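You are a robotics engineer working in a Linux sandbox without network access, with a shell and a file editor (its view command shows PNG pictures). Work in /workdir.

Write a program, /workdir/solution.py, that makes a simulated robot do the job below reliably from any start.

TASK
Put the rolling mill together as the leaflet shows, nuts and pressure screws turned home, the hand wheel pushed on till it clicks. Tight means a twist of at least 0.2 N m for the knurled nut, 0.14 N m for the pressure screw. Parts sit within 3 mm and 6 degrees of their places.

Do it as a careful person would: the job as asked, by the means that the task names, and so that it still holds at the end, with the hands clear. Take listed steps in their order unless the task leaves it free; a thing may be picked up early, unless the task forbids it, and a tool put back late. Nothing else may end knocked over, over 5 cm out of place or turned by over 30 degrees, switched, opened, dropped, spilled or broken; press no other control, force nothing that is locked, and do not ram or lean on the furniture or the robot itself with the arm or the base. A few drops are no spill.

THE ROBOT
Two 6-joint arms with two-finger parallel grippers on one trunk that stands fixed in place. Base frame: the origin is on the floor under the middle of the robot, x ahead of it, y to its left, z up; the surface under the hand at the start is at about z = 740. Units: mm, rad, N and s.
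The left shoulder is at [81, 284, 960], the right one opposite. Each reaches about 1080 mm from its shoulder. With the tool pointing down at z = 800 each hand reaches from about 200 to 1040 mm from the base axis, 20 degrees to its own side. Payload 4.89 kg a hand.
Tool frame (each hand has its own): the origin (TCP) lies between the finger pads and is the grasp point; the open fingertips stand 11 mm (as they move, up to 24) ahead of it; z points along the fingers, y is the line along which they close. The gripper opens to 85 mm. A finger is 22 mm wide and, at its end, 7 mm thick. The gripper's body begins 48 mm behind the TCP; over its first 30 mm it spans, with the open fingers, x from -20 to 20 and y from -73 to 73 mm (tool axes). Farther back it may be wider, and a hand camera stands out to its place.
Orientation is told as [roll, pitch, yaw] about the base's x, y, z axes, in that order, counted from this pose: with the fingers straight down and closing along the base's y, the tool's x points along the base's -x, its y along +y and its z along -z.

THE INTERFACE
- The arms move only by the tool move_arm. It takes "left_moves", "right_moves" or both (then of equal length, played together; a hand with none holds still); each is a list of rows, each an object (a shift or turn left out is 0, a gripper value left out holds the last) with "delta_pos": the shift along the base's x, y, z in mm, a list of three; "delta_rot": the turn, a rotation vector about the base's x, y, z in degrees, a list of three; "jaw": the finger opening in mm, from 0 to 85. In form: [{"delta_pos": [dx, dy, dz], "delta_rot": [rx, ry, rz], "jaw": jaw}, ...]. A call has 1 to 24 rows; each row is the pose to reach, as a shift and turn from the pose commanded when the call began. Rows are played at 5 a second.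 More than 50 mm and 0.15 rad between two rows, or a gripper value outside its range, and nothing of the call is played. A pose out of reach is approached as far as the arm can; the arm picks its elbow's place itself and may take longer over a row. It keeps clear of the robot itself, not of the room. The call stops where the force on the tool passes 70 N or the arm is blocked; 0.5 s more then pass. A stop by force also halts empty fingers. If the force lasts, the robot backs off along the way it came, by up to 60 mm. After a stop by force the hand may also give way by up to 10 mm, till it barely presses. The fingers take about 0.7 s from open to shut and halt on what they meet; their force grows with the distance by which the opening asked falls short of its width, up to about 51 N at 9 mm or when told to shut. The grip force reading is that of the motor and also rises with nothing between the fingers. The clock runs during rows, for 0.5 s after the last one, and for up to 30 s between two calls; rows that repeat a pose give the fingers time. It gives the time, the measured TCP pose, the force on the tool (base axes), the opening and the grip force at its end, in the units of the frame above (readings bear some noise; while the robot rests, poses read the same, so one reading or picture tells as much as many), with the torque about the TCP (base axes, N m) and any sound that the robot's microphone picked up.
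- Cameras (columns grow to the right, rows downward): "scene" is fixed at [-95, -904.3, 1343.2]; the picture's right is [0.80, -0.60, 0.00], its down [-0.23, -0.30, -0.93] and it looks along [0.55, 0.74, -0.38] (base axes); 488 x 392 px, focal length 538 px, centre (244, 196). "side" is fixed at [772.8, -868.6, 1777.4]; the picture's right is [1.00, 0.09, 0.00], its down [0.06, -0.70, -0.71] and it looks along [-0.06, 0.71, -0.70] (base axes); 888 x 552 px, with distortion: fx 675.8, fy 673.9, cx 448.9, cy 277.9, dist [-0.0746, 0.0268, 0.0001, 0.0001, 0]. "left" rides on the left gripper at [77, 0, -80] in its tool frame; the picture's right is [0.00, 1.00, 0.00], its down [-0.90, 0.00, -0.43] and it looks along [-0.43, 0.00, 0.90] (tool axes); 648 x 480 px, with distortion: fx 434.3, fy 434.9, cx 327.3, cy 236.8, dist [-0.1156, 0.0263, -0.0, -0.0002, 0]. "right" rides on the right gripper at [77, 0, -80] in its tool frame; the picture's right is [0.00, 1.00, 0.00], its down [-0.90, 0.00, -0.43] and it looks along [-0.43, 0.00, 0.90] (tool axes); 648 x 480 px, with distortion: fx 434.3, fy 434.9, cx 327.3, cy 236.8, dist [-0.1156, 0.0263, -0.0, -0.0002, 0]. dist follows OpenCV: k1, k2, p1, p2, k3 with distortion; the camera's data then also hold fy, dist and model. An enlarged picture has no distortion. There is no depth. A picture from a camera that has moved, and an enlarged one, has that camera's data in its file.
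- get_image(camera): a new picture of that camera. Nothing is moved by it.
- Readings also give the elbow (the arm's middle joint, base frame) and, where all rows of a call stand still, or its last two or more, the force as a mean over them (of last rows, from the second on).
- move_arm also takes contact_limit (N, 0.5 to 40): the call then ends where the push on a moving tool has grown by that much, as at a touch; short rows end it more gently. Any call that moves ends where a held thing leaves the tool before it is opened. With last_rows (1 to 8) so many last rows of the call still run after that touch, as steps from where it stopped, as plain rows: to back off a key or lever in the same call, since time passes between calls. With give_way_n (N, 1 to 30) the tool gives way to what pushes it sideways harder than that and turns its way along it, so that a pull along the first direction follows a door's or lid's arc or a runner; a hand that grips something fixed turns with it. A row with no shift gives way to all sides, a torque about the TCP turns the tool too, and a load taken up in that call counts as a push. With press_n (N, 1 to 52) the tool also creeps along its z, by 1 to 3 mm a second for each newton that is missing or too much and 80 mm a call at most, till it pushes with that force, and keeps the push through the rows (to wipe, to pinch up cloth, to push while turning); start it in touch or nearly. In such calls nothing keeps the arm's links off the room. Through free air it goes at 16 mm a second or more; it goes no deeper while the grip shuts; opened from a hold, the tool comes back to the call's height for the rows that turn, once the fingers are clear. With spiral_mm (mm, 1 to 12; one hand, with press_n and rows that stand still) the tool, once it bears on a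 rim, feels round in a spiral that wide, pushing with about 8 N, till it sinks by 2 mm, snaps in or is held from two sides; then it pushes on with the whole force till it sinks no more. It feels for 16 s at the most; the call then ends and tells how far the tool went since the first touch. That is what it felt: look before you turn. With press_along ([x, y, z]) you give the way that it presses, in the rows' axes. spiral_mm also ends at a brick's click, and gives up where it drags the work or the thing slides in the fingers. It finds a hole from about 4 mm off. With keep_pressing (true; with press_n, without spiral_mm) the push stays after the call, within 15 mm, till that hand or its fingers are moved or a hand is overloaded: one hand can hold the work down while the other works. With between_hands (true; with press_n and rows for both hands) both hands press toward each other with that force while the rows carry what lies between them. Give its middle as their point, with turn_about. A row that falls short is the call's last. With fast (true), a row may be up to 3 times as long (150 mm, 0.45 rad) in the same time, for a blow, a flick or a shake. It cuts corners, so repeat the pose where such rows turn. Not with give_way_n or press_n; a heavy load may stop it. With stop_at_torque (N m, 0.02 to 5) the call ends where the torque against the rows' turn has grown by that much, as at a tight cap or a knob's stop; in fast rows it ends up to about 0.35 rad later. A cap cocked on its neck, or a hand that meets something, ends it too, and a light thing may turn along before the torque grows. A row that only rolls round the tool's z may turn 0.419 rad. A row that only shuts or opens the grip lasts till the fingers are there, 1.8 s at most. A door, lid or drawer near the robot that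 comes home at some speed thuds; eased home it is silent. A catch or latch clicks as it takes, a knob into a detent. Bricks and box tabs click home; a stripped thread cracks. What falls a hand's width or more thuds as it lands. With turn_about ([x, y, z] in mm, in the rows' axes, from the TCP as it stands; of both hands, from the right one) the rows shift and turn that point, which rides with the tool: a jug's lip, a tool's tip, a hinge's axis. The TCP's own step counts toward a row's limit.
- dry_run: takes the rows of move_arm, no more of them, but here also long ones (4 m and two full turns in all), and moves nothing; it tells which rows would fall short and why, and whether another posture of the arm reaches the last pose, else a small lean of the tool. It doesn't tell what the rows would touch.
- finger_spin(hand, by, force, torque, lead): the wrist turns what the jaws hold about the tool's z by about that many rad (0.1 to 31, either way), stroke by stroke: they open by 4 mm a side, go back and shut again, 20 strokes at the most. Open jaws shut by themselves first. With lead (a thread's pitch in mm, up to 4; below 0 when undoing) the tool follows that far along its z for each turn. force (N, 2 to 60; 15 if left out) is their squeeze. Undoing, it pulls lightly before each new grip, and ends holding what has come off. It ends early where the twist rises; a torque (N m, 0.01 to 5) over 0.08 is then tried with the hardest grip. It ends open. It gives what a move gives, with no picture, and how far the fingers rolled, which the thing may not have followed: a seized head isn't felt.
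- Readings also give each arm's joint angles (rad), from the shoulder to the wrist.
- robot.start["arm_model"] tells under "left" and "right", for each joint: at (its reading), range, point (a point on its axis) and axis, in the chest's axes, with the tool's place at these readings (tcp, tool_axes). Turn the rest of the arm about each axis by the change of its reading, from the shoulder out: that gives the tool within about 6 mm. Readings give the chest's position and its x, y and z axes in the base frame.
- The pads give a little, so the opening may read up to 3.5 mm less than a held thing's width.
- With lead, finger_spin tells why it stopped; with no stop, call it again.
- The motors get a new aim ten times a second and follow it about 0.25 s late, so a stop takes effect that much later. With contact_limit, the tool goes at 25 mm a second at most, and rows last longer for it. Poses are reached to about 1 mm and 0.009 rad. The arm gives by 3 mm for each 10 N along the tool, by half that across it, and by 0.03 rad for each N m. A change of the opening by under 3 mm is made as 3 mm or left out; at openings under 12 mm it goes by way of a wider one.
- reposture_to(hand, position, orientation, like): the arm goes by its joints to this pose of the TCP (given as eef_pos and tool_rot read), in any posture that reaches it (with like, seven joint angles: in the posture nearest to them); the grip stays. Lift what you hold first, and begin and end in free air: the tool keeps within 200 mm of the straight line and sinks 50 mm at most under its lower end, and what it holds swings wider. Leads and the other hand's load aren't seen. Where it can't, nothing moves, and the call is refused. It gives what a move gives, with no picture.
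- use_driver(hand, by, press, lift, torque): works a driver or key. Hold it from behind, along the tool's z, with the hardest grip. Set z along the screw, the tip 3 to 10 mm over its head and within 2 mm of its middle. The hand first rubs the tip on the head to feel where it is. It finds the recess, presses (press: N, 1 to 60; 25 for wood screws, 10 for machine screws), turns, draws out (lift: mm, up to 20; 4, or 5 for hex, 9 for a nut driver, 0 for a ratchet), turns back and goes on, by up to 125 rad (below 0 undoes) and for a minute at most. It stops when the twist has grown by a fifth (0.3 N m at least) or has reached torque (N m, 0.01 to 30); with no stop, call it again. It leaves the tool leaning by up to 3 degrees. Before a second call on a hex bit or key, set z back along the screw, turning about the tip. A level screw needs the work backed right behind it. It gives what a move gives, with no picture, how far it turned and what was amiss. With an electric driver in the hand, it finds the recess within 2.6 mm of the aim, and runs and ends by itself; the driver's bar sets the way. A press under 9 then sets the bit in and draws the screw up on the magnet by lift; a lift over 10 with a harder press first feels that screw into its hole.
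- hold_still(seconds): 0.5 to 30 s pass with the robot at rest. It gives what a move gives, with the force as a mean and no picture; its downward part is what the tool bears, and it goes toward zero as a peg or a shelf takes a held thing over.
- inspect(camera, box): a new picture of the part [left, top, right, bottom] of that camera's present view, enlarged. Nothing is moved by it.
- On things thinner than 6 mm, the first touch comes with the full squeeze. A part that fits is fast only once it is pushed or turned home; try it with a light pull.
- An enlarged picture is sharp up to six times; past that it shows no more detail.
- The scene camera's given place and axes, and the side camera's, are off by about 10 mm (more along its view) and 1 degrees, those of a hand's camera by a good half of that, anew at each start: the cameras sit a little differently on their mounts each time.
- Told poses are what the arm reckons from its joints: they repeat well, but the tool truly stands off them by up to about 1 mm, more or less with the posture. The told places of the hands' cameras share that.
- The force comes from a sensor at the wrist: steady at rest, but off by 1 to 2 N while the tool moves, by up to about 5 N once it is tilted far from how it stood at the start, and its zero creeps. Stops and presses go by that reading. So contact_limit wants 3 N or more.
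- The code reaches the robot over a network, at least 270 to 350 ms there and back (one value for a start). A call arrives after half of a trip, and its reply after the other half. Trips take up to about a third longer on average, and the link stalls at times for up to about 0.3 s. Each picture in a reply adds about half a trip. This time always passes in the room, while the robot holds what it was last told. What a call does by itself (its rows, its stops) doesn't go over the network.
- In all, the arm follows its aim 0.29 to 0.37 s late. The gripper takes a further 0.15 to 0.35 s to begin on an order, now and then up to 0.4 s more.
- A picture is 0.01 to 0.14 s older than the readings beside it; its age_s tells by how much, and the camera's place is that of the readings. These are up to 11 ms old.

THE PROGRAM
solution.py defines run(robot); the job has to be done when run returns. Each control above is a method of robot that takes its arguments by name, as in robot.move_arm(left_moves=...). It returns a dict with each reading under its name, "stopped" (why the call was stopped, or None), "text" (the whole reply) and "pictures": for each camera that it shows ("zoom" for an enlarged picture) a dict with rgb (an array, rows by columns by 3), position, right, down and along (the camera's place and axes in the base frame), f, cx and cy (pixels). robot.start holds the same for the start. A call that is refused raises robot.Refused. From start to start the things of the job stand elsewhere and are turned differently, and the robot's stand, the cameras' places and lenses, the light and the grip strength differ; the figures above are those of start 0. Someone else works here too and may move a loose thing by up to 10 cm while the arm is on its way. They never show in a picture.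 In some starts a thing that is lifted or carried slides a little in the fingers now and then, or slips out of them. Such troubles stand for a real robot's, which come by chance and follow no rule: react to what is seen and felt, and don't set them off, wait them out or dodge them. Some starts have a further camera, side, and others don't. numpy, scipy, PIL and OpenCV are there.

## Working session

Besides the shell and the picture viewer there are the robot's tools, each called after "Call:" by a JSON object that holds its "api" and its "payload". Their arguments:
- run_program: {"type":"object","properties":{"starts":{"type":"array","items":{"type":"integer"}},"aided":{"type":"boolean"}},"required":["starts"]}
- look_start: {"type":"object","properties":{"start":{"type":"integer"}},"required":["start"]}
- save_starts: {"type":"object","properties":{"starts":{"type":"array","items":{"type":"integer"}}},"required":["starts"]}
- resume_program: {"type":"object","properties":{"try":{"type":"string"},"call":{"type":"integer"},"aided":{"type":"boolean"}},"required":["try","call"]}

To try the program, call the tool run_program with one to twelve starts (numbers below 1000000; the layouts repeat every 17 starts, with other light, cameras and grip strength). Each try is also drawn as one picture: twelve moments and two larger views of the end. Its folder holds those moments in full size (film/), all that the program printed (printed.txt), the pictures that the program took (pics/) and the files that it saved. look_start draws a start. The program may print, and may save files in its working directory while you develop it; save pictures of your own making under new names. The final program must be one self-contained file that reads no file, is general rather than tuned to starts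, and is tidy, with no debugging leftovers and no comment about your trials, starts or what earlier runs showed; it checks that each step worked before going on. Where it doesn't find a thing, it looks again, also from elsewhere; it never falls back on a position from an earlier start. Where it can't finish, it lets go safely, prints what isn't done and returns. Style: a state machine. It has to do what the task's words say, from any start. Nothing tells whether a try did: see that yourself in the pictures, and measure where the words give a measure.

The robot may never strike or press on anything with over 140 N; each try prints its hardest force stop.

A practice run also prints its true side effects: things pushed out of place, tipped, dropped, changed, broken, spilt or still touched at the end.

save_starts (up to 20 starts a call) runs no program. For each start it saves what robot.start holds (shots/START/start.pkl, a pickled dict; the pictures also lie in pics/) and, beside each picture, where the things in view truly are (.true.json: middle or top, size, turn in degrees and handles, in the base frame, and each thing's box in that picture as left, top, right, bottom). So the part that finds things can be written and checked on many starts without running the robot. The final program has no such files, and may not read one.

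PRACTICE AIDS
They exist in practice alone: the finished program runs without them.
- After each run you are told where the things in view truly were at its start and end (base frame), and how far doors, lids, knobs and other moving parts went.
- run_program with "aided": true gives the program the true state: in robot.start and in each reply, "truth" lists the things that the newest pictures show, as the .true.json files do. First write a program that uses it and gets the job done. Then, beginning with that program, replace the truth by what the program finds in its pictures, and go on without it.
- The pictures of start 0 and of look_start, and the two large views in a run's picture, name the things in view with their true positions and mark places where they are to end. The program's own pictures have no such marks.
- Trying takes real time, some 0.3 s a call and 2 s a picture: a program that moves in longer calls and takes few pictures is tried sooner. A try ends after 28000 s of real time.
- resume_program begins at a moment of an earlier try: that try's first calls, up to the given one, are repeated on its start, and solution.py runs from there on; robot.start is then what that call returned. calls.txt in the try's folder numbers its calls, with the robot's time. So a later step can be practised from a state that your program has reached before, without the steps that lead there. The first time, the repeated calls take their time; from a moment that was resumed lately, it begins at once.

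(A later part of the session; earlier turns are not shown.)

```bash
cd /workdir && ls && wc -l src/*.py && cat build.py devhook.py && cat src/a_geometry.py
```

```text
build.py
dev.py
devhook.py
exlib.py
kin0.py
leaf.py
m_cal.py
m_f2.py
m_frame.py
m_joint.py
m_parts.py
m_w.py
mont.py
mounts0.pkl
mounts1.pkl
mounts2.pkl
o1.txt
o2.txt
pics
runs
shots
solution.py
src
start0
t1.py
t2.py
t3.py
t4.py
t5.py
t6.py
t7.py
tr.py
tri.py
view
  217 src/a_geometry.py
  266 src/b_parts.py
  181 src/c_vision.py
  141 src/d_arm.py
  163 src/e_bench.py
  233 src/f_search.py
  189 src/g_plan.py
   42 src/z_job.py
 1432 total
import glob,sys
s=''.join(open(f).read() for f in sorted(glob.glob('/workdir/src/*.py')))
if 'final' not in sys.argv: s+=open('/workdir/devhook.py').read()
for a in sys.argv[1:]:
    if a.endswith('.py'): s+='\n'+open(a).read()
    elif '=' in a: s+='\n'+a+'\n'
open('/workdir/solution.py','w').write(s)
compile(s,'solution.py','exec'); print(len(s.splitlines()),'lines')


# ---- development only
import pickle as _pk, time as _time
np.set_printoptions(precision=3, suppress=True, linewidth=200)
_count = itertools.count()
_picture = Hand.picture
def _saving(self, data):
    n = next(_count)
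    d = dict(data, rgb=cv2.imencode('.png', np.asarray(data['rgb']))[1], side=self.side, told=self.told_mount, mount=self.mount, opening=self.opening)
    _pk.dump(d, open(f'p{n:03d}.pkl', 'wb'))
    print(f'[p{n:03d} {self.side}]')
    return _picture(self, data)
Hand.picture = _saving
import builtins as _b
def print(*a, **k):
    with open('log.txt', 'a') as f: _b.print(*a, file=f)
import contextlib
import copy
import functools
import itertools
from collections import namedtuple
from dataclasses import dataclass, field

import cv2
import numpy as np
from scipy.optimize import least_squares
from scipy.spatial import ConvexHull
from scipy.spatial.transform import Rotation

# ---------------------------------------------------------------- geometry

X, Y, Z = np.eye(3)
FAR = 30.0


def pose(x=0.0, y=0.0, z=0.0, roll=0.0, pitch=0.0, yaw=0.0):
    """4x4 transform from a position in mm and angles in degrees."""
    result = np.eye(4)
    result[:3, :3] = Rotation.from_euler("xyz", [roll, pitch, yaw], degrees=True).as_matrix()
    result[:3, 3] = x, y, z
    return result


def twist(step):
    """4x4 transform from a shift in mm and a rotation vector in degrees."""
    result = np.eye(4)
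    result[:3, :3] = cv2.Rodrigues(np.radians(np.array(step[3:], float)))[0]
    result[:3, 3] = step[:3]
    return result


def inverse(transform):
    return np.linalg.inv(transform)


def apply(transform, points):
    return np.asarray(points, float) @ transform[:3, :3].T + transform[:3, 3]


def shifted(transform, shift):
    result = transform.copy()
    result[:3, 3] += shift
    return result


def raised(transform, height):
    return shifted(transform, (0, 0, height))


def difference(start, end):
    """Shift and rotation vector (degrees), in base axes, that lead from one pose to another."""
    turn = Rotation.from_matrix(end[:3, :3] @ start[:3, :3].T).as_rotvec(degrees=True)
    return np.concatenate([end[:3, 3] - start[:3, 3], turn])


def moved(transform, step):
    """The pose after a shift and a turn about its own origin, both in base axes."""
    result = shifted(transform, step[:3])
    result[:3, :3] = twist(step)[:3, :3] @ transform[:3, :3]
    return result


def unit(vectors):
    return vectors / np.maximum(np.linalg.norm(vectors, axis=-1, keepdims=True), 1e-9)


def heading(transform):
    return float(np.degrees(np.arctan2(transform[1, 0], transform[0, 0])))


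def angle_between(first, second):
    return float(np.degrees(np.arccos(np.clip(np.dot(first, second), -1, 1))))


class Prism:
    """A convex, counter-clockwise outline drawn out along a coordinate axis."""

    def __init__(self, outline, low, high, axis=2):
        outline = np.asarray(outline, float)
        count = len(outline)
        bottom, top = (np.roll(np.c_[outline, np.full(count, level)], axis + 1, 1) for level in (low, high))
        up = np.tile(np.eye(3)[axis], (count, 1))
        sides = unit(np.cross(np.roll(bottom, -1, 0) - bottom, up))
        self.normals = np.vstack([sides, up[0], -up[0]])
        self.offsets = np.r_[(sides * bottom).sum(1), high, -low]
        self.corners = np.vstack([bottom, top])
        self.edges = np.stack([np.vstack([bottom, top, bottom]),
                               np.vstack([np.roll(bottom, -1, 0), np.roll(top, -1, 0), top]),
                               np.vstack([sides, sides, sides]),
                               np.vstack([-up, up, np.roll(sides, 1, 0)])], 1)


    def placed(self, transform):
        result = copy.copy(self)
        result.normals = self.normals @ transform[:3, :3].T
        result.offsets = self.offsets + result.normals @ transform[:3, 3]
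        result.corners = apply(transform, self.corners)
        result.edges = self.edges @ transform[:3, :3].T
        result.edges[:, :2] += transform[:3, 3]
        return result


def box(x0, x1, y0, y1, z0, z1):
    x0, x1 = sorted((x0, x1))
    y0, y1 = sorted((y0, y1))
    return Prism([(x0, y0), (x1, y0), (x1, y1), (x0, y1)], z0, z1)


def circle(radius, centre=(0, 0), count=32):
    angles = np.arange(count) * 2 * np.pi / count
    return np.c_[np.cos(angles), np.sin(angles)] * radius + centre


def cylinder(radius, low, high, centre=(0, 0), axis=2, count=32):
    return Prism(circle(radius, centre, count), low, high, axis)


def bar(start, end, radius, half_width):
    """A link with round ends between two pivots in the y-z plane."""
    ends = np.vstack([circle(radius, start, 8), circle(radius, end, 8)])
    return Prism(ends[ConvexHull(ends).vertices], -half_width, half_width, 0)


def mark(outline, level, facing=1, axis=2):
    """Edges of a closed line that lies on a flat face, such as the mouth of a hole."""
    starts = np.roll(np.c_[outline, np.full(len(outline), level)], axis + 1, 1)
    normals = np.tile(facing * np.eye(3)[axis], (len(outline), 1))
    return np.stack([starts, np.roll(starts, -1, 0), normals, normals], 1)


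class Shape:
    """A rigid thing: a union of prisms, with points sampled along its edges.

    `plain` prisms hide what lies behind them but have no edges worth matching.
    """

    def __init__(self, prisms, marks=(), plain=(), spacing=2.0):
        self.prisms = prisms
        solids = list(prisms) + list(plain)
        self.normals = np.vstack([solid.normals for solid in solids])
        self.offsets = np.concatenate([solid.offsets for solid in solids])
        self.first = np.cumsum([0] + [len(solid.offsets) for solid in solids[:-1]])
        self.hulls = [solid.corners for solid in solids]
        self.corners = np.vstack(self.hulls)
        self.low, self.high = self.corners.min(0), self.corners.max(0)
        self.centre = (self.low + self.high) / 2
        self.radius = np.linalg.norm(self.corners - self.centre, axis=1).max()
        self.edges = edges = np.vstack([solid.edges for solid in prisms] + list(marks))
        lengths = np.linalg.norm(edges[:, 1] - edges[:, 0], axis=1)
        counts = np.maximum(1, (lengths / spacing).astype(int))
        index = np.repeat(np.arange(len(edges)), counts)
        share = np.concatenate([(np.arange(count) + 0.5) / count for count in counts])
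        start, end, one, other = edges[index].transpose(1, 0, 2)
        points = start + share[:, None] * (end - start)
        keep = np.ones(len(points), bool)
        for probe in (one + other, one - 0.5 * other, other - 0.5 * one):
            keep &= self.distance(points + 0.1 * probe) > 0
        self.index, self.share = index[keep], share[keep]
        self.points, self.tangents = points[keep], unit(end - start)[keep]
        self.one, self.other = one[keep], other[keep]
        bend = (self.one * self.other).sum(1)
        self.smooth = (bend > 0.85) & (bend < 0.99999)
        probes = np.vstack([self.corners, self.points])
        self.probes = probes[np.unique(np.round(probes / 3), axis=0, return_index=True)[1]]

    def core(self):
        """Some points spread through the inside."""
        points = np.random.default_rng(0).uniform(self.low, self.high, (2000, 3))
        return points[self.distance(points) < -0.5][:120]

    def distance(self, points):
        """Signed distance to the surface; a lower bound outside."""
        return np.maximum.reduceat(points @ self.normals.T - self.offsets, self.first, 1).min(1)

    def nearest(self, points, radii=0.0):
        """The least distance to any of the points, or to balls round them; FAR at most."""
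        radii = np.broadcast_to(radii, len(points))
        rough = np.maximum(self.low - points, points - self.high).max(1)
        near = rough - radii < FAR
        if not near.any():
            return FAR
        return min(FAR, (np.maximum(self.distance(points[near]), rough[near]) - radii[near]).min())

    def gap(self, place, other, other_place):
        """The distance between this shape and another one, each at its place; FAR at most."""
        into = inverse(other_place) @ place
        if np.linalg.norm(apply(into, self.centre) - other.centre) > self.radius + other.radius + FAR:
            return FAR
        return min(other.nearest(apply(into, self.probes)), self.nearest(apply(inverse(into), other.corners)))

    def hides(self, points, eye):
        """Which of the points cannot be seen from the eye."""
        rays = points - eye
        share = np.clip(rays @ (self.centre - eye) / (rays ** 2).sum(1), 0, 1)
        hidden = np.linalg.norm(eye + share[:, None] * rays - self.centre, axis=1) < self.radius
        outside = points[hidden] @ self.normals.T - self.offsets
        slope = (eye @ self.normals.T - self.offsets) - outside
        slope[np.abs(slope) < 1e-9] = 1e-9
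        crossing = -outside / slope
        enter = np.maximum.reduceat(np.where(slope < 0, crossing, 0.0), self.first, 1)
        leave = np.minimum.reduceat(np.where(slope > 0, crossing, 1.0), self.first, 1)
        hidden[hidden] = (np.maximum(enter, 0) < np.minimum(leave, 1)).any(1)
        return hidden

    def visible(self, eye):
        """Indices of the edge points that show from the eye."""
        sight = unit(eye - self.points)
        one, other = (self.one * sight).sum(1), (self.other * sight).sum(1)
        facing = np.where(self.smooth, one * other < 0, np.maximum(one, other) > 0.1)
        index = np.flatnonzero(facing)
        lifted = self.points[index] + 0.15 * (self.one[index] + self.other[index])
        return index[~self.hides(lifted, eye)]
```

```bash
cd /workdir && cat src/b_parts.py
```

```text
# ---------------------------------------------------------------- the gripper


def fingertip(opening):
    """How far the fingertips stand ahead of the TCP."""
    return np.sqrt(57.15 ** 2 - (opening / 2 - 5.5) ** 2) - 32.5


def pad_shape():
    """The pad of the finger on +y, with its inner face at y = 0 and its tip at z = 0."""
    arc = [(5 * np.cos(angle) - 5, 5 * np.sin(angle) + 6) for angle in np.linspace(0, np.pi / 2, 7)]
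    outline = [(-37.5, -11)] + [(z, -x) for z, x in arc[::-1]] + arc + [(-37.5, 11)]
    return Shape([Prism(outline, 0, 6.55, 1)], [np.array([[(11, 1.55, -37.5), (11, 1.55, -5), X, X]])],
                 [box(-7.5, 7.5, 6.55, 12.5, -47.5, -7)], 0.7)


@functools.cache
def hand_shape(opening, camera=True):
    """The gripper in the tool's frame."""
    inner, tip = opening / 2, fingertip(opening)
    swing = np.radians(29) - np.arcsin((inner - 5.5) / 57.15)
    solids = [box(-15, 15, -24, 24, -70, -50), box(-15, 15, -42, 42, -100, -66), cylinder(39, -150, -94, count=12),
              box(-53, -28, -18, 18, -118, -80)]
    if camera:
        solids += [box(60, 99, -15, 15, -118, -80), box(35, 62, -7, 7, -128, -98)]
    for side in (1, -1):
        knuckle = (side * (30.6 + 32 * np.cos(swing)), 32 * np.sin(swing) - 83.5)
        pivot, heel = (side * (inner + 7.7), tip - 44.5), (side * (inner + 25.7), tip - 51)
        solids += [bar((side * 13.2, -77.5), pivot, 6, 19.5), bar((side * 30.6, -83.5), knuckle, 8, 13.6),
                   bar(knuckle, heel, 6, 13.6), bar(pivot, heel, 6, 9),
                   box(-7.5, 7.5, side * (inner + 6), side * (inner + 13), tip - 45, tip - 7),
                   box(-11, 11, side * inner, side * (inner + 7), tip - 37.5, tip)]
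    return Shape(solids, spacing=3)


PAD = pad_shape()

# ---------------------------------------------------------------- the parts

GREEN, BLUE, RED, GOLD, GLARE, DARK, GREY = range(7)


@dataclass(eq=False)
class Grip:
    """A pose of the tool in a part's frame. Only a `firm` grip will do to fit the part."""
    tool: np.ndarray
    width: float
    cost: float
    firm: bool


def pinches(point, across, width, toward, tilts, depths=(4,), cost=0.0, firm=True):
    """Grips that close along `across`, with the fingertips `depths` beyond a point and tilted about that line."""
    grips = []
    for tilt, depth, flip in itertools.product(tilts, depths, (1, -1)):
        tool = np.eye(4)
        tool[:3, 1], tool[:3, 2] = flip * across, twist(np.r_[0, 0, 0, tilt * across])[:3, :3] @ toward
        tool[:3, 0] = np.cross(tool[:3, 1], tool[:3, 2])
        tool[:3, 3] = point + tool[:3, 2] * (depth - fingertip(width))
        grips.append(Grip(tool, width, cost + min(abs(tilt), 60) / 10 + 0.4 * (depths[0] - depth), firm))
    return grips


def turns(axis, step):
    return [twist(np.r_[0, 0, 0, angle * axis]) for angle in range(0, 360, step)]


@dataclass(eq=False)
class Kind:
    """What a sort of thing looks like, how it can lie and be held, and which turns leave it the same.

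    downs: the directions in its own frame that can point down when it lies on the table.
    spin: the axis about which it looks the same at any angle.
    stand: its pose over the table when it stands in its holder.
    contents: for a holder, the parts that come in it, and where.
    """
    name: str
    shape: Shape
    colours: tuple
    downs: list = field(default_factory=lambda: [-Z])
    twins: list = field(default_factory=lambda: turns(Z, 180))
    spin: np.ndarray = None
    grips: list = ()
    stand: np.ndarray = None
    contents: list = ()

    def __post_init__(self):
        self.grips = sorted(self.grips, key=lambda grip: grip.cost)
        self.rests = []
        for down in self.downs:
            rest = np.eye(4)
            rest[:3, :3] = Rotation.align_vectors([-Z], [down])[0].as_matrix()
            middle = apply(rest, self.shape.centre)
            self.rests.append(shifted(rest, (-middle[0], -middle[1], -apply(rest, self.shape.corners)[:, 2].min())))


SLIGHT = (0, 5, -5, 10, -10, 15, -15, 20, -20, 30, -30, 40, -40)
AROUND = range(-165, 181, 15)
FLIPS = [pose(), pose(yaw=180), pose(roll=180), pose(pitch=180)]


def flips(height):
    return [pose(z=height / 2) @ flip @ pose(z=-height / 2) for flip in FLIPS]


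def frame_shape():
    solids = [box(-79, 79, -75.8, 107.7, 0, 12.6), box(-29, 29, 68.4, 72.4, 12.6, 23.5),
              box(-29, 29, 99.3, 103.3, 12.6, 23.5)]
    bolts = []
    for a in (1, -1):
        solids += [box(-18.25, 18.25, a * 41.35, a * 62.65, 12.6, 41.7), box(a * 29, a * 33, 68.4, 103.3, 12.6, 23.5),
                   box(a * 52.7, a * 70.9, -16.9, 16.9, 12.6, 55.3), box(a * 57.5, a * 66.5, -10.7, 10.7, 55.3, 71.6)]
        for b in (1, -1):
            stud = (a * 35, b * 52)
            solids += [box(a * 18.25, a * 46.65, b * 41.35, b * 62.65, 12.6, 136.7),
                       cylinder(4, 136.7, 160.3, stud, count=12), cylinder(3, 160.3, 161.3, stud, count=12)]
            bolts.append(cylinder(9, 12.6, 20.2, (a * 67, b * 62), count=8))
    return Shape(solids, plain=bolts)


def bearing(name, height, groove_above, groove_below, pinch_height):
    xs = -9.45 * np.cos(np.linspace(0, np.pi, 9))
    groove = np.sqrt(np.maximum(9.45 ** 2 - xs ** 2, 0))
    top, bottom = height - groove_above * groove, groove_below * groove
    solids = [Prism([(bottom[i], xs[i]), (top[i], xs[i]), (top[i + 1], xs[i + 1]), (bottom[i + 1], xs[i + 1])],
                    -15, 15, 1) for i in range(8)]
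    for a in (1, -1):
        solids += [box(a * 9.45, a * 17.5, -11.55, 11.55, 0, height),
                   box(a * 9.45, a * 22.5, 11.55, 15, 0, height), box(a * 9.45, a * 22.5, -15, -11.55, 0, height)]
    middle = np.array([0, 0, height / 2])
    grips = pinches(pinch_height * Z, Y, 30, -Z, SLIGHT, (5, 3))
    grips += pinches(middle, Y, 30, -Z, AROUND, (6, 2), 3, False)
    for side in (1, -1):
        grips += pinches(middle + 9 * side * Y, X, 45, -side * Y, range(-75, 76, 15), (8, 3), 5, False)
    same_ends = groove_above == groove_below
    return Kind(name, Shape(solids, spacing=1.2), (GOLD, GLARE), [-Z, Y, X] + [Z] * (not same_ends),
                flips(height) if same_ends else turns(Z, 180), grips=grips)


def roller(name, shaft_end, tip_end):
    sections = [(20, -36, 36), (9, shaft_end, 77), (21.3, 77, 91)] + [(6, tip_end, shaft_end)] * (tip_end < shaft_end)
    shape = Shape([cylinder(*section, axis=1) for section in sections], spacing=1.5)
    grips = pinches(4 * Y, X, 40, -Z, (0, 8, -8, 16, -16, 24, -24), (8,))
    return Kind(name, shape, (GREY, GLARE, DARK), twins=turns(Y, 10), spin=Y, grips=grips, stand=pose(z=27))


def plate():
    holes = [mark(circle(radius, (x, 0), 16), level, facing) for x, radius in ((-35, 4.75), (0, 5.5), (35, 4.75))
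             for level, facing in ((12, 1), (0, -1))]
    grips = pinches(7 * Z, Y, 24, -Z, SLIGHT, (4.5, 3, 1, -1))
    grips += pinches(6 * Z, Z, 12, -Y, (0, 20, -20), (6,), 4, False)
    return Kind("bridge plate", Shape([box(-48, 48, -12, 12, 0, 12)], holes, spacing=1.2), (BLUE,), [-Z, Y],
                flips(12), grips=grips)


def nut():
    shape = Shape([cylinder(12.4, 4.5, 14), cylinder(11.7, 14, 14.8), cylinder(8.1, 0, 4.5)],
                  [mark(circle(4.35), 14.8), mark(circle(4.35), 0, -1)], spacing=1)
    grips = pinches(9 * Z, Y, 24.8, -Z, (0,), (5.5,))
    grips += pinches(9 * Z, Y, 24.8, -Z, [*SLIGHT, *AROUND], (5, 2.5, 0), 2, False)
    return Kind("knurled nut", shape, (GOLD, GLARE), [-Z, Z, X], turns(Z, 15), Z, grips)


def screw():
    lobes = [cylinder(5.5, 41.4, 51.2, centre, count=12) for centre in circle(12.3, count=10)]
    shape = Shape([cylinder(5, 0, 41.4, count=16), cylinder(13, 41.4, 51.2, count=10), *lobes], spacing=1.2)
    grips = pinches(46.5 * Z, Y, 34, -Z, (0,), (7,))
    grips += pinches(46.5 * Z, Y, 34, -Z, AROUND, (5, 2), 2, False)
    return Kind("pressure screw", shape, (DARK, GREY), [Z, (1, 0, -0.31)], turns(Z, 36), grips=grips, stand=pose())


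def feed_table():
    shape = Shape([box(-24, 24, -25.3, 25.3, 22.5, 25.3), box(-24, 24, 25.3, 28, 22.5, 32.3),
                   box(-24, 24, -28, -25.3, 22.5, 32.3), box(-12, 12, -17, 17, 0, 22.5)], spacing=1.2)
    grips = [grip for x in (0, 9, -9, 15, -15) for grip in pinches((x, 0, 27), Y, 56, -Z, SLIGHT, (9,), abs(x) / 9)]
    grips += pinches(25 * Z, Y, 56, -Z, AROUND, (6,), 4, False) + pinches(24 * Z, X, 48, -Z, AROUND, (8,), 5, False)
    return Kind("feed table", shape, (GREY, GLARE), [-Z, Z, (0, 1, -0.49), (1, 0, -0.53)], grips=grips)


def guard():
    shape = Shape([box(-27.8, 27.8, 9.9, 12.4, 0, 118), box(-25.3, 25.3, -12.4, 9.9, 115.5, 118),
                   box(-27.8, -25.3, -12.4, 9.9, 0, 118), box(25.3, 27.8, -12.4, 9.9, 0, 118)], spacing=1.5)
    grips = pinches((0, 2, 102), X, 55.6, -Z, (*SLIGHT, 50, -50, 60, -60), (8,))
    grips += pinches((0, 0, 102), Y, 24.8, -Z, AROUND, (8,), 6, False)
    grips += pinches((0, 0, 75), X, 55.6, -Z, AROUND, (6,), 4, False)
    return Kind("gear guard", shape, (GOLD, GLARE), [-Z, Y, -Y, X, -X, Z], [pose()], grips=grips)


def wheel():
    outer, bevel, inner = (circle(radius, count=36) for radius in (47, 45, 39))
    solids = [cylinder(13, -5, 14, axis=1)]
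    for i, j in zip(range(-1, 35), range(36)):
        solids += [Prism([inner[i], bevel[i], bevel[j], inner[j]], -7, 7, 1),
                   Prism([bevel[i], outer[i], outer[j], bevel[j]], -5, 5, 1)]
    bore = [mark(circle(6.25), 14, 1, 1), mark(circle(6.25), -5, -1, 1)]
    grips = pinches(43 * Z, Y, 14, -Z, (0,), (14, 6))
    return Kind("hand wheel", Shape(solids, bore, spacing=1.5), (RED,), [-Y, Y], turns(Y, 10), Y, grips, pose(z=52.2))


FRAME = Kind("frame", frame_shape(), (BLUE,), twins=[pose()])
SADDLE = bearing("saddle bearing", 20, True, False, 10)
DOUBLE = bearing("double bearing", 40.5, True, True, 28)
ARCH = bearing("arch bearing", 32, False, True, 26)
LONG_ROLLER = roller("long roller", -82, -99)
SHORT_ROLLER = roller("short roller", -70, -70)
PLATE, NUT, SCREW, FEED_TABLE, GUARD, WHEEL = plate(), nut(), screw(), feed_table(), guard(), wheel()
PARTS = [SADDLE, DOUBLE, ARCH, LONG_ROLLER, SHORT_ROLLER, PLATE, NUT, SCREW, FEED_TABLE, GUARD, WHEEL]

RIBS = [box(x + a * 19, x + a * 23, -30, 30, 7, 12) for x in (43, -43) for a in (1, -1)]
HOLDERS = [
    Kind("roller cradle", Shape([box(-74.5, 74.5, -49.7, 49.7, 0, 7), *RIBS]), (GOLD, GREY, GLARE, DARK), twins=[pose()],
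         contents=[(LONG_ROLLER, pose(-43, 0, 27)), (SHORT_ROLLER, pose(43, 0, 27))]),
    Kind("wheel stand", Shape([box(-45, 45, -30, 30, 0, 5), box(-40, 40, 8, 18, 5, 29), box(-40, 40, -18, -8, 5, 29)]),
         (GOLD, RED), twins=[pose()], contents=[(WHEEL, pose(z=52.2))]),
    Kind("screw block", Shape([box(-18, 18, -55, 55, 0, 20)]), (GOLD, DARK, GREY),
         contents=[(SCREW, pose(y=36)), (SCREW, pose(y=-36))]),
]

# What stands round the bench, in the frame's coordinates: table top, two walls, window sill and leaflet.
GREEN_TOP = Shape([box(x, x + 106, y, y + 112, -1, 0) for x in range(-228, 408, 106) for y in range(-596, 524, 112)],
                  spacing=500)
TABLE = Shape([box(-250, 445, -1500, 550, -60, 0)], spacing=100)
LEAFLET = Shape([Prism([(0, 230), (0, 445), (268, 445), (268, 378)], -285, 150, 1)], spacing=100)
ROOM = Shape([box(-1200, 600, 548, 700, -60, 1200), box(443, 600, -1500, 700, -60, 1200),
              box(-1200, -360, 490, 560, 250, 305), *LEAFLET.prisms], spacing=100)
# The robot's own stand, in the base frame.
STAND = Shape([box(-200, 180, -600, 600, 0, 800)], spacing=100)

# ---------------------------------------------------------------- the leaflet

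Thread = namedtuple("Thread", "lead torque")


@dataclass(eq=False)
class Step:
    """One part and its seat in the frame's coordinates.

    way: the direction in which it goes in; entry: how far before the seat it can first touch the mill;
    rim: how far before the seat it has to find its guide; slack: how far it may slide home by itself.
    """
    kind: Kind
    seat: np.ndarray
    entry: float
    rim: float
    slack: float = 0.0
    thread: Thread = None
    way: np.ndarray = field(default_factory=lambda: -Z)


def leaflet():
    sides = (52, -52)
    return [
        *(Step(SADDLE, pose(0, y, 42), 120, 95, 14) for y in sides),
        Step(LONG_ROLLER, pose(z=61.6), 120, 20),
        *(Step(DOUBLE, pose(0, y, 62), 100, 75, 2) for y in sides),
        Step(SHORT_ROLLER, pose(z=102), 80, 20),
        *(Step(ARCH, pose(0, y, 102.5), 59, 35, 3) for y in sides),
        *(Step(PLATE, pose(0, y, 137), 25, 25) for y in sides),
        *(Step(NUT, pose(x, y, 149), 13, 13, thread=Thread(1.25, 0.3)) for x in (35, -35) for y in sides),
        *(Step(SCREW, pose(0, y, 134.5), 30, 15, thread=Thread(1.5, 0.21)) for y in sides),
        *(Step(FEED_TABLE, pose(x, 0, 56), 110, 16) for x in (62, -62)),
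        Step(GUARD, pose(0, 85.8, 14), 175, 10),
        Step(WHEEL, pose(0, -96, 61.6), 18, 18, way=Y),
    ]
```

```bash
cd /workdir && cat src/c_vision.py src/d_arm.py
```

```text
# ---------------------------------------------------------------- vision

EDGE_CONTRAST = 2.5
DIRECTIONS = 12


class Picture:
    """A picture with its lens, the pose of the tool that took it and the camera's mount on that tool."""

    def __init__(self, data, tool, mount, blockers=()):
        self.rgb = np.ascontiguousarray(data["rgb"], np.uint8)
        self.focal = np.array([data["f"], data.get("fy", data["f"])], np.float32)
        self.centre = np.array([data["cx"], data["cy"]], np.float32) - 0.5
        self.lens = np.array(data.get("dist", (0, 0)), np.float32)[:2]
        self.tool, self.mount = tool, mount
        self.blockers = list(blockers)

    @property
    def camera(self):
        return self.tool @ self.mount

    def slopes(self):
        """Gradients of the three colours, along the columns and along the rows."""
        tones = cv2.GaussianBlur(np.sqrt(self.rgb.astype(np.float32) + 12) * 20, (0, 0), 0.9)
        return [cv2.Sobel(tones, -1, dx, 1 - dx, scale=0.125) for dx in (1, 0)]

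    def edge_maps(self):
        """For each of several directions, how clear an edge with that normal lies near each pixel."""
        gx, gy = self.slopes
        xx, xy, yy = ((a * b).mean(2) for a, b in ((gx, gx), (gx, gy), (gy, gy)))
        maps = []
        for angle in np.arange(DIRECTIONS) * np.pi / DIRECTIONS:
            c, s = float(np.cos(angle)), float(np.sin(angle))
            across = c * c * xx + 2 * c * s * xy + s * s * yy
            clarity = np.maximum(across - 3 * (xx + yy - across), 0) / (across + (2 * EDGE_CONTRAST) ** 2)
            maps.append(cv2.GaussianBlur(cv2.dilate(clarity, np.ones((3, 3))), (0, 0), 1.0))
        return np.array(maps)

    def paints(self):
        """The colour class of each pixel, judged against the green of the bench top."""
        tones = np.log(cv2.GaussianBlur(self.rgb.astype(np.float32), (0, 0), 1.2) + 6)
        tints = np.dstack([tones[..., 0] - tones[..., 1], tones[..., 2] - tones[..., 1], tones[..., 1]])
        green = np.array([-0.17, -0.13, 4.7])
        for width in (0.13, 0.08):
            near = np.hypot(*(tints[::4, ::4, :2] - green[:2]).transpose(2, 0, 1)) < width
            if near.sum() > 200:
                green = np.median(tints[::4, ::4][near], 0)
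        red, blue, light = (tints - green).transpose(2, 0, 1)
        return np.select([(np.hypot(red, blue) < 0.095) & (light > -0.9) & (light < 0.45), blue - 0.5 * red > 0.19,
                          (red > 0.7) & (blue > -0.4), blue < -0.11, light > 0.3, light < -0.45],
                         [GREEN, BLUE, RED, GOLD, GLARE, DARK], GREY)

    def bent(self, x, y, z):
        """Columns and rows of points whose coordinates in the camera's frame are given."""
        depth = np.maximum(z, 1.0)
        x, y = x / depth, y / depth
        square = np.minimum(x * x + y * y, 2.0)
        gain = 1 + square * (self.lens[0] + self.lens[1] * square)
        return x * gain * self.focal[0] + self.centre[0], y * gain * self.focal[1] + self.centre[1]

    def pixels(self, points):
        return np.stack(self.bent(*points.T), 1)

    def project(self, points):
        return self.pixels(apply(inverse(self.camera), np.atleast_2d(points)))

    def rays(self, pixels):
        """Directions, in base axes, in which the pixels look."""
        bent = flat = (np.atleast_2d(pixels) - self.centre) / self.focal
        for _ in range(8):
            square = (flat ** 2).sum(1, keepdims=True)
            flat = bent / (1 + self.lens[0] * square + self.lens[1] * square ** 2)
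        return unit(np.c_[flat, np.ones(len(flat))] @ self.camera[:3, :3].T)

    def on_level(self, pixels, level):
        """The points at a given height that the pixels show."""
        eye, rays = self.camera[:3, 3], self.rays(pixels)
        return eye + rays * (level - eye[2]) / np.minimum(rays[:, 2:], -0.05)

    def contains(self, pixels, margin=3):
        return ((pixels > margin) & (pixels < np.array(self.rgb.shape[1::-1]) - 1 - margin)).all(1)

    def silhouette(self, shape, place, margin=0):
        """The pixels that a shape covers, grown by a margin."""
        mask = np.zeros(self.rgb.shape[:2], np.uint8)
        seen = inverse(self.camera) @ place
        for corners in shape.hulls:
            points = apply(seen, corners)
            points = points[points[:, 2] > 10]
            if len(points) > 2:
                hull = cv2.convexHull(np.round(np.clip(self.pixels(points), -3000, 3000) * 4).astype(np.int32))
                cv2.fillConvexPoly(mask, hull, 1, shift=2)
        return grown(mask, margin)

    def facing_edges(self, shape, seen):
        """Edge points that a shape, posed in the camera's frame, shows: their indices and normals in the picture."""
        index = shape.visible(inverse(seen)[:3, 3])
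        points = apply(seen, shape.points[index])
        along = self.pixels(points + 0.5 * shape.tangents[index] @ seen[:3, :3].T) - self.pixels(points)
        keep = (points[:, 2] > 20) & (np.linalg.norm(along, axis=1) * points[:, 2] > 0.1 * self.focal[0])
        return index[keep], unit(along[keep])[:, ::-1] * (1, -1)

    def shows(self, points, blockers=()):
        """Which of the points, given in the camera's frame, lie in the picture and are not hidden."""
        keep = self.contains(self.pixels(points)) & (np.abs(points[:, :2]).max(1, initial=0) < 1.1 * points[:, 2])
        for other, place in [*self.blockers, *blockers]:
            into = inverse(place) @ self.camera
            keep[keep] = ~other.hides(apply(into, points[keep]), into[:3, 3])
        return keep

    def outline(self, shape, seen, blockers=()):
        """The edge points of a shape that show in the picture: indices, pixels and normals."""
        index, normals = self.facing_edges(shape, seen)
        points = apply(seen, shape.points[index])
        keep = self.shows(points, blockers)
        return index[keep], self.pixels(points[keep]), normals[keep]

    def edge_offsets(self, pixels, normals, reach):
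        """For each pixel, how far along its normal the likeliest edge lies, and how clear it is (0 to 1)."""
        steps = np.arange(-np.ceil(reach) - 1, np.ceil(reach) + 2)
        grid = (pixels[:, None] + steps[None, :, None] * normals[:, None]).astype(np.float32)
        gx, gy = (cv2.remap(slope, grid[..., 0], grid[..., 1], cv2.INTER_LINEAR) for slope in self.slopes)
        nx, ny = normals[:, 0, None, None], normals[:, 1, None, None]
        across = np.sqrt(((gx * nx + gy * ny) ** 2).mean(2))
        along = np.sqrt(((gy * nx - gx * ny) ** 2).mean(2))
        before, here, after = across[:, :-2], across[:, 1:-1], across[:, 2:]
        peak = (here >= before) & (here > after) & (here > 1.8 * along[:, 1:-1])
        offsets = steps[1:-1] + 0.5 * (after - before) / np.maximum(2 * here - before - after, 1e-6) * peak
        clarity = peak * here ** 2 / (here ** 2 + EDGE_CONTRAST ** 2)
        best = np.argmax(clarity * here ** 0.25 * np.exp(-1.5 * (offsets / reach) ** 2), 1)
        rows = np.arange(len(best))
        return offsets[rows, best], clarity[rows, best]


def grown(mask, margin):
    kernel = cv2.getStructuringElement(cv2.MORPH_ELLIPSE, (2 * abs(margin) + 1,) * 2)
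    return (cv2.dilate if margin > 0 else cv2.erode)(mask.astype(np.uint8), kernel) > 0


def fit_edges(sights, places, spread, reaches):
    """Adjust parameters till the edges of shapes lie on the edges in pictures.

    sights: (picture, shape, blockers) triples; places(x): each shape's pose in its camera's frame;
    spread: prior deviation of each parameter; reaches: search range in mm for each round.
    Returns the parameters, the share of each sight's edges that was found, and the covariance.
    """
    spread = np.asarray(spread, float)
    x = np.zeros(len(spread))
    normal, support = np.eye(len(x)), []
    for reach in reaches:
        seen = places(x)
        nudged = [places(x + 0.01 * row) for row in np.eye(len(x))]
        rows, gaps, weights, widths, support = [], [], [], [], []
        for k, (picture, shape, blockers) in enumerate(sights):
            index, pixels, normals = picture.outline(shape, seen[k], blockers)
            if len(index) < 8:
                support.append(0.0)
                continue
            points = shape.points[index]
            scale = picture.focal[0] / np.median(apply(seen[k], points)[:, 2])
            width = max(reach * scale, 1.5)
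            offsets, clarity = picture.edge_offsets(pixels, normals, width)
            slopes = [((picture.pixels(apply(place[k], points)) - pixels) * normals).sum(1) for place in nudged]
            rows.append(np.array(slopes).T * 100 * spread)
            gaps.append(offsets)
            weights.append(clarity / (1.0 + 0.5 * width) ** 2)
            widths.append(np.full(len(index), width))
            support.append(float(np.mean(clarity * (np.abs(offsets) < max(0.5 * scale, 1.2)))))
        if not rows:
            break
        rows, gaps, weights, widths = np.vstack(rows), *map(np.concatenate, (gaps, weights, widths))
        step = np.zeros(len(x))
        for tolerance in (1.0, 0.6, 0.4, 0.3):
            robust = weights / (1 + ((gaps - rows @ step) / (tolerance * widths)) ** 2) ** 2
            normal = rows.T @ (rows * robust[:, None]) + np.eye(len(x))
            step = np.linalg.solve(normal, rows.T @ (robust * gaps) - x / spread)
        x = x + step * spread
    return x, support, np.linalg.inv(normal) * np.outer(spread, spread)


# ---------------------------------------------------------------- the arms


class Trouble(Exception):
    """A step did not go as it should."""


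def rigid(position, x_axis, y_axis, z_axis):
    left, _, right = np.linalg.svd(np.c_[x_axis, y_axis, z_axis])
    result = np.eye(4)
    result[:3, :3], result[:3, 3] = left @ right, position
    return result


def camera_pose(data):
    return rigid(data["position"], data["right"], data["down"], data["along"])


def cross(a, b):
    return np.array([a[1] * b[2] - a[2] * b[1], a[2] * b[0] - a[0] * b[2], a[0] * b[1] - a[1] * b[0]])


class Arm:
    """Kinematics of one arm, in the posture with the elbow up."""

    UPPER, FORE, ASIDE, WRIST, TOOL = 425.0, 392.0, 134.0, 100.0, 242.0
    STRETCH = 812.0

    def __init__(self, side, start):
        model = start["arm_model"][side]
        self.side, self.sign = side, 1 if side == "left" else -1
        self.base = np.add(start["chest position"], model["point"][0])
        self.limits = np.delete(np.array(model["range"], float), 2, 0) + (0.06, -0.06)
        self.limits[4] = 0.5, np.pi - 0.5

    def joints(self, tool):
        """The joint angles for a pose of the tool, or None where it is out of reach."""
        forward = tool[:3, 2]
        wrist = tool[:3, 3] - self.TOOL * forward - self.base
        radius = np.hypot(wrist[0], wrist[1])
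        if radius < 1.3 * self.ASIDE:
            return None
        swing = np.arctan2(wrist[1], wrist[0]) + self.sign * np.arcsin(self.ASIDE / radius)
        out, left = np.array([np.cos(swing), np.sin(swing), 0]), np.array([-np.sin(swing), np.cos(swing), 0])
        link = unit(cross(forward, left))
        far, high = (wrist - self.WRIST * link) @ out, wrist[2] - self.WRIST * link[2]
        span = np.hypot(far, high)
        if not 120 < span < self.STRETCH:
            return None
        elbow = np.arccos((span ** 2 - self.UPPER ** 2 - self.FORE ** 2) / (2 * self.UPPER * self.FORE))
        lift = np.arctan2(far, high) - np.arctan2(self.FORE * np.sin(elbow), self.UPPER + self.FORE * np.cos(elbow))
        angles = np.array([-self.sign * swing, lift, elbow, lift + elbow + np.arctan2(link[2], link @ out),
                           np.arccos(np.clip(-self.sign * forward @ left, -1, 1)),
                           -self.sign * np.arctan2(-tool[:3, 0] @ cross(forward, link), -tool[:3, 0] @ link)])
        return angles if ((angles > self.limits[:, 0]) & (angles < self.limits[:, 1])).all() else None

    def chain(self, angles):
        """The tool's pose for joint angles, and the links as rods (start, end, radius)."""
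        swing, lift, elbow, nod, lean, roll = angles * (-self.sign, 1, 1, 1, 1, -self.sign)
        out, left = np.array([np.cos(swing), np.sin(swing), 0]), np.array([-np.sin(swing), np.cos(swing), 0])
        inward = -self.sign * left
        middle = self.base + self.UPPER * (np.sin(lift) * out + np.cos(lift) * Z)
        end = middle + self.FORE * (np.sin(lift + elbow) * out + np.cos(lift + elbow) * Z)
        link = np.cos(nod - lift - elbow) * out + np.sin(nod - lift - elbow) * Z
        corner = end + self.ASIDE * inward
        wrist = corner + self.WRIST * link
        forward = np.cos(lean) * inward + np.sin(lean) * cross(left, link)
        x_axis = -np.cos(roll) * link - np.sin(roll) * cross(forward, link)
        tool = np.eye(4)
        tool[:3] = np.array([x_axis, cross(forward, x_axis), forward, wrist + self.TOOL * forward]).T
        return tool, [(self.base - 160 * Z, self.base, 75), (self.base + 138 * inward, middle + 138 * inward, 55),
                      (middle + 20 * inward, middle + 150 * inward, 56), (middle + 7 * inward, end + 7 * inward, 42),
                      (end - 16 * inward, corner, 42), (corner - 20 * link, wrist, 42),
                      (wrist - 20 * forward, wrist + 85 * forward, 42)]

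    def balls(self, angles):
        """Centres and radii of balls that fill the links."""
        rods = self.chain(angles)[1]
        shares = np.linspace(0, 1, 8)[:, None]
        centres = np.vstack([start + shares * (end - start) for start, end, _ in rods])
        return centres, np.repeat([radius for *_, radius in rods], len(shares)).astype(float)


class Hand(Arm):
    """One arm with its gripper and camera. `aim` is the pose last commanded, `tool` the one last read."""

    def __init__(self, robot, side):
        super().__init__(side, robot.start)
        self.robot = robot
        self.read(robot.start)
        self.aim = self.tool
        self.told_mount = inverse(self.tool) @ camera_pose(robot.start["pictures"][side])
        self.mount = self.told_mount

    def read(self, reply):
        def reading(name):
            return reply[f"{self.side}_{name}"]

        self.tool = pose(*reading("eef_pos"), *np.degrees(reading("tool_rot"))) @ pose(pitch=180)
        self.angles = np.delete(np.array(reading("joint angles"), float), 2)
        self.opening, self.squeeze = reading("grip_width"), reading("gripper_force")
        self.force = np.array(reading("ft_force"), float)
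        return reply

    def follow(self, poses, jaw=None, **options):
        """Move through the poses. Returns why the move was stopped, or None."""
        for first in range(0, len(poses), 24):
            steps = [difference(self.aim, target) for target in poses[first:first + 24]]
            rows = [{"delta_pos": step[:3].tolist(), "delta_rot": step[3:].tolist()} for step in steps]
            if jaw is not None:
                rows[0]["jaw"] = float(np.clip(jaw, 0, 85))
            self.reply = self.read(self.robot.move_arm(**{f"{self.side}_moves": rows}, **options))
            if self.reply["stopped"] or "press_n" in options:
                self.aim = self.tool
                return self.reply["stopped"]
            self.aim = moved(self.aim, steps[-1])
        error = difference(self.aim, self.tool)
        self.aim = moved(self.aim, error - 0.75 * np.clip(error, -PLAY, PLAY))
        return None

    def glide(self, target, stride=25.0, **options):
        """Move in a straight line."""
        step = difference(self.aim, target)
        count = int(max(np.linalg.norm(step[:3]) / stride, np.linalg.norm(step[3:]) / 6)) + 1
        return self.follow([moved(self.aim, step * (k + 1) / count) for k in range(count)], **options)

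    def set_jaw(self, opening):
        self.follow([self.aim], jaw=opening)

    def picture(self, data):
        tool = camera_pose(data) @ inverse(self.told_mount)
        return Picture(data, tool, self.mount, [(hand_shape(round(max(self.opening, 0)), False), tool)])

    def look(self):
        return self.picture(self.robot.get_image(camera=self.side)["pictures"][self.side])


# How far the tool may rest from its aim, in mm and degrees.
PLAY = np.array([0.8, 0.8, 0.8, 0.4, 0.4, 0.4])
```

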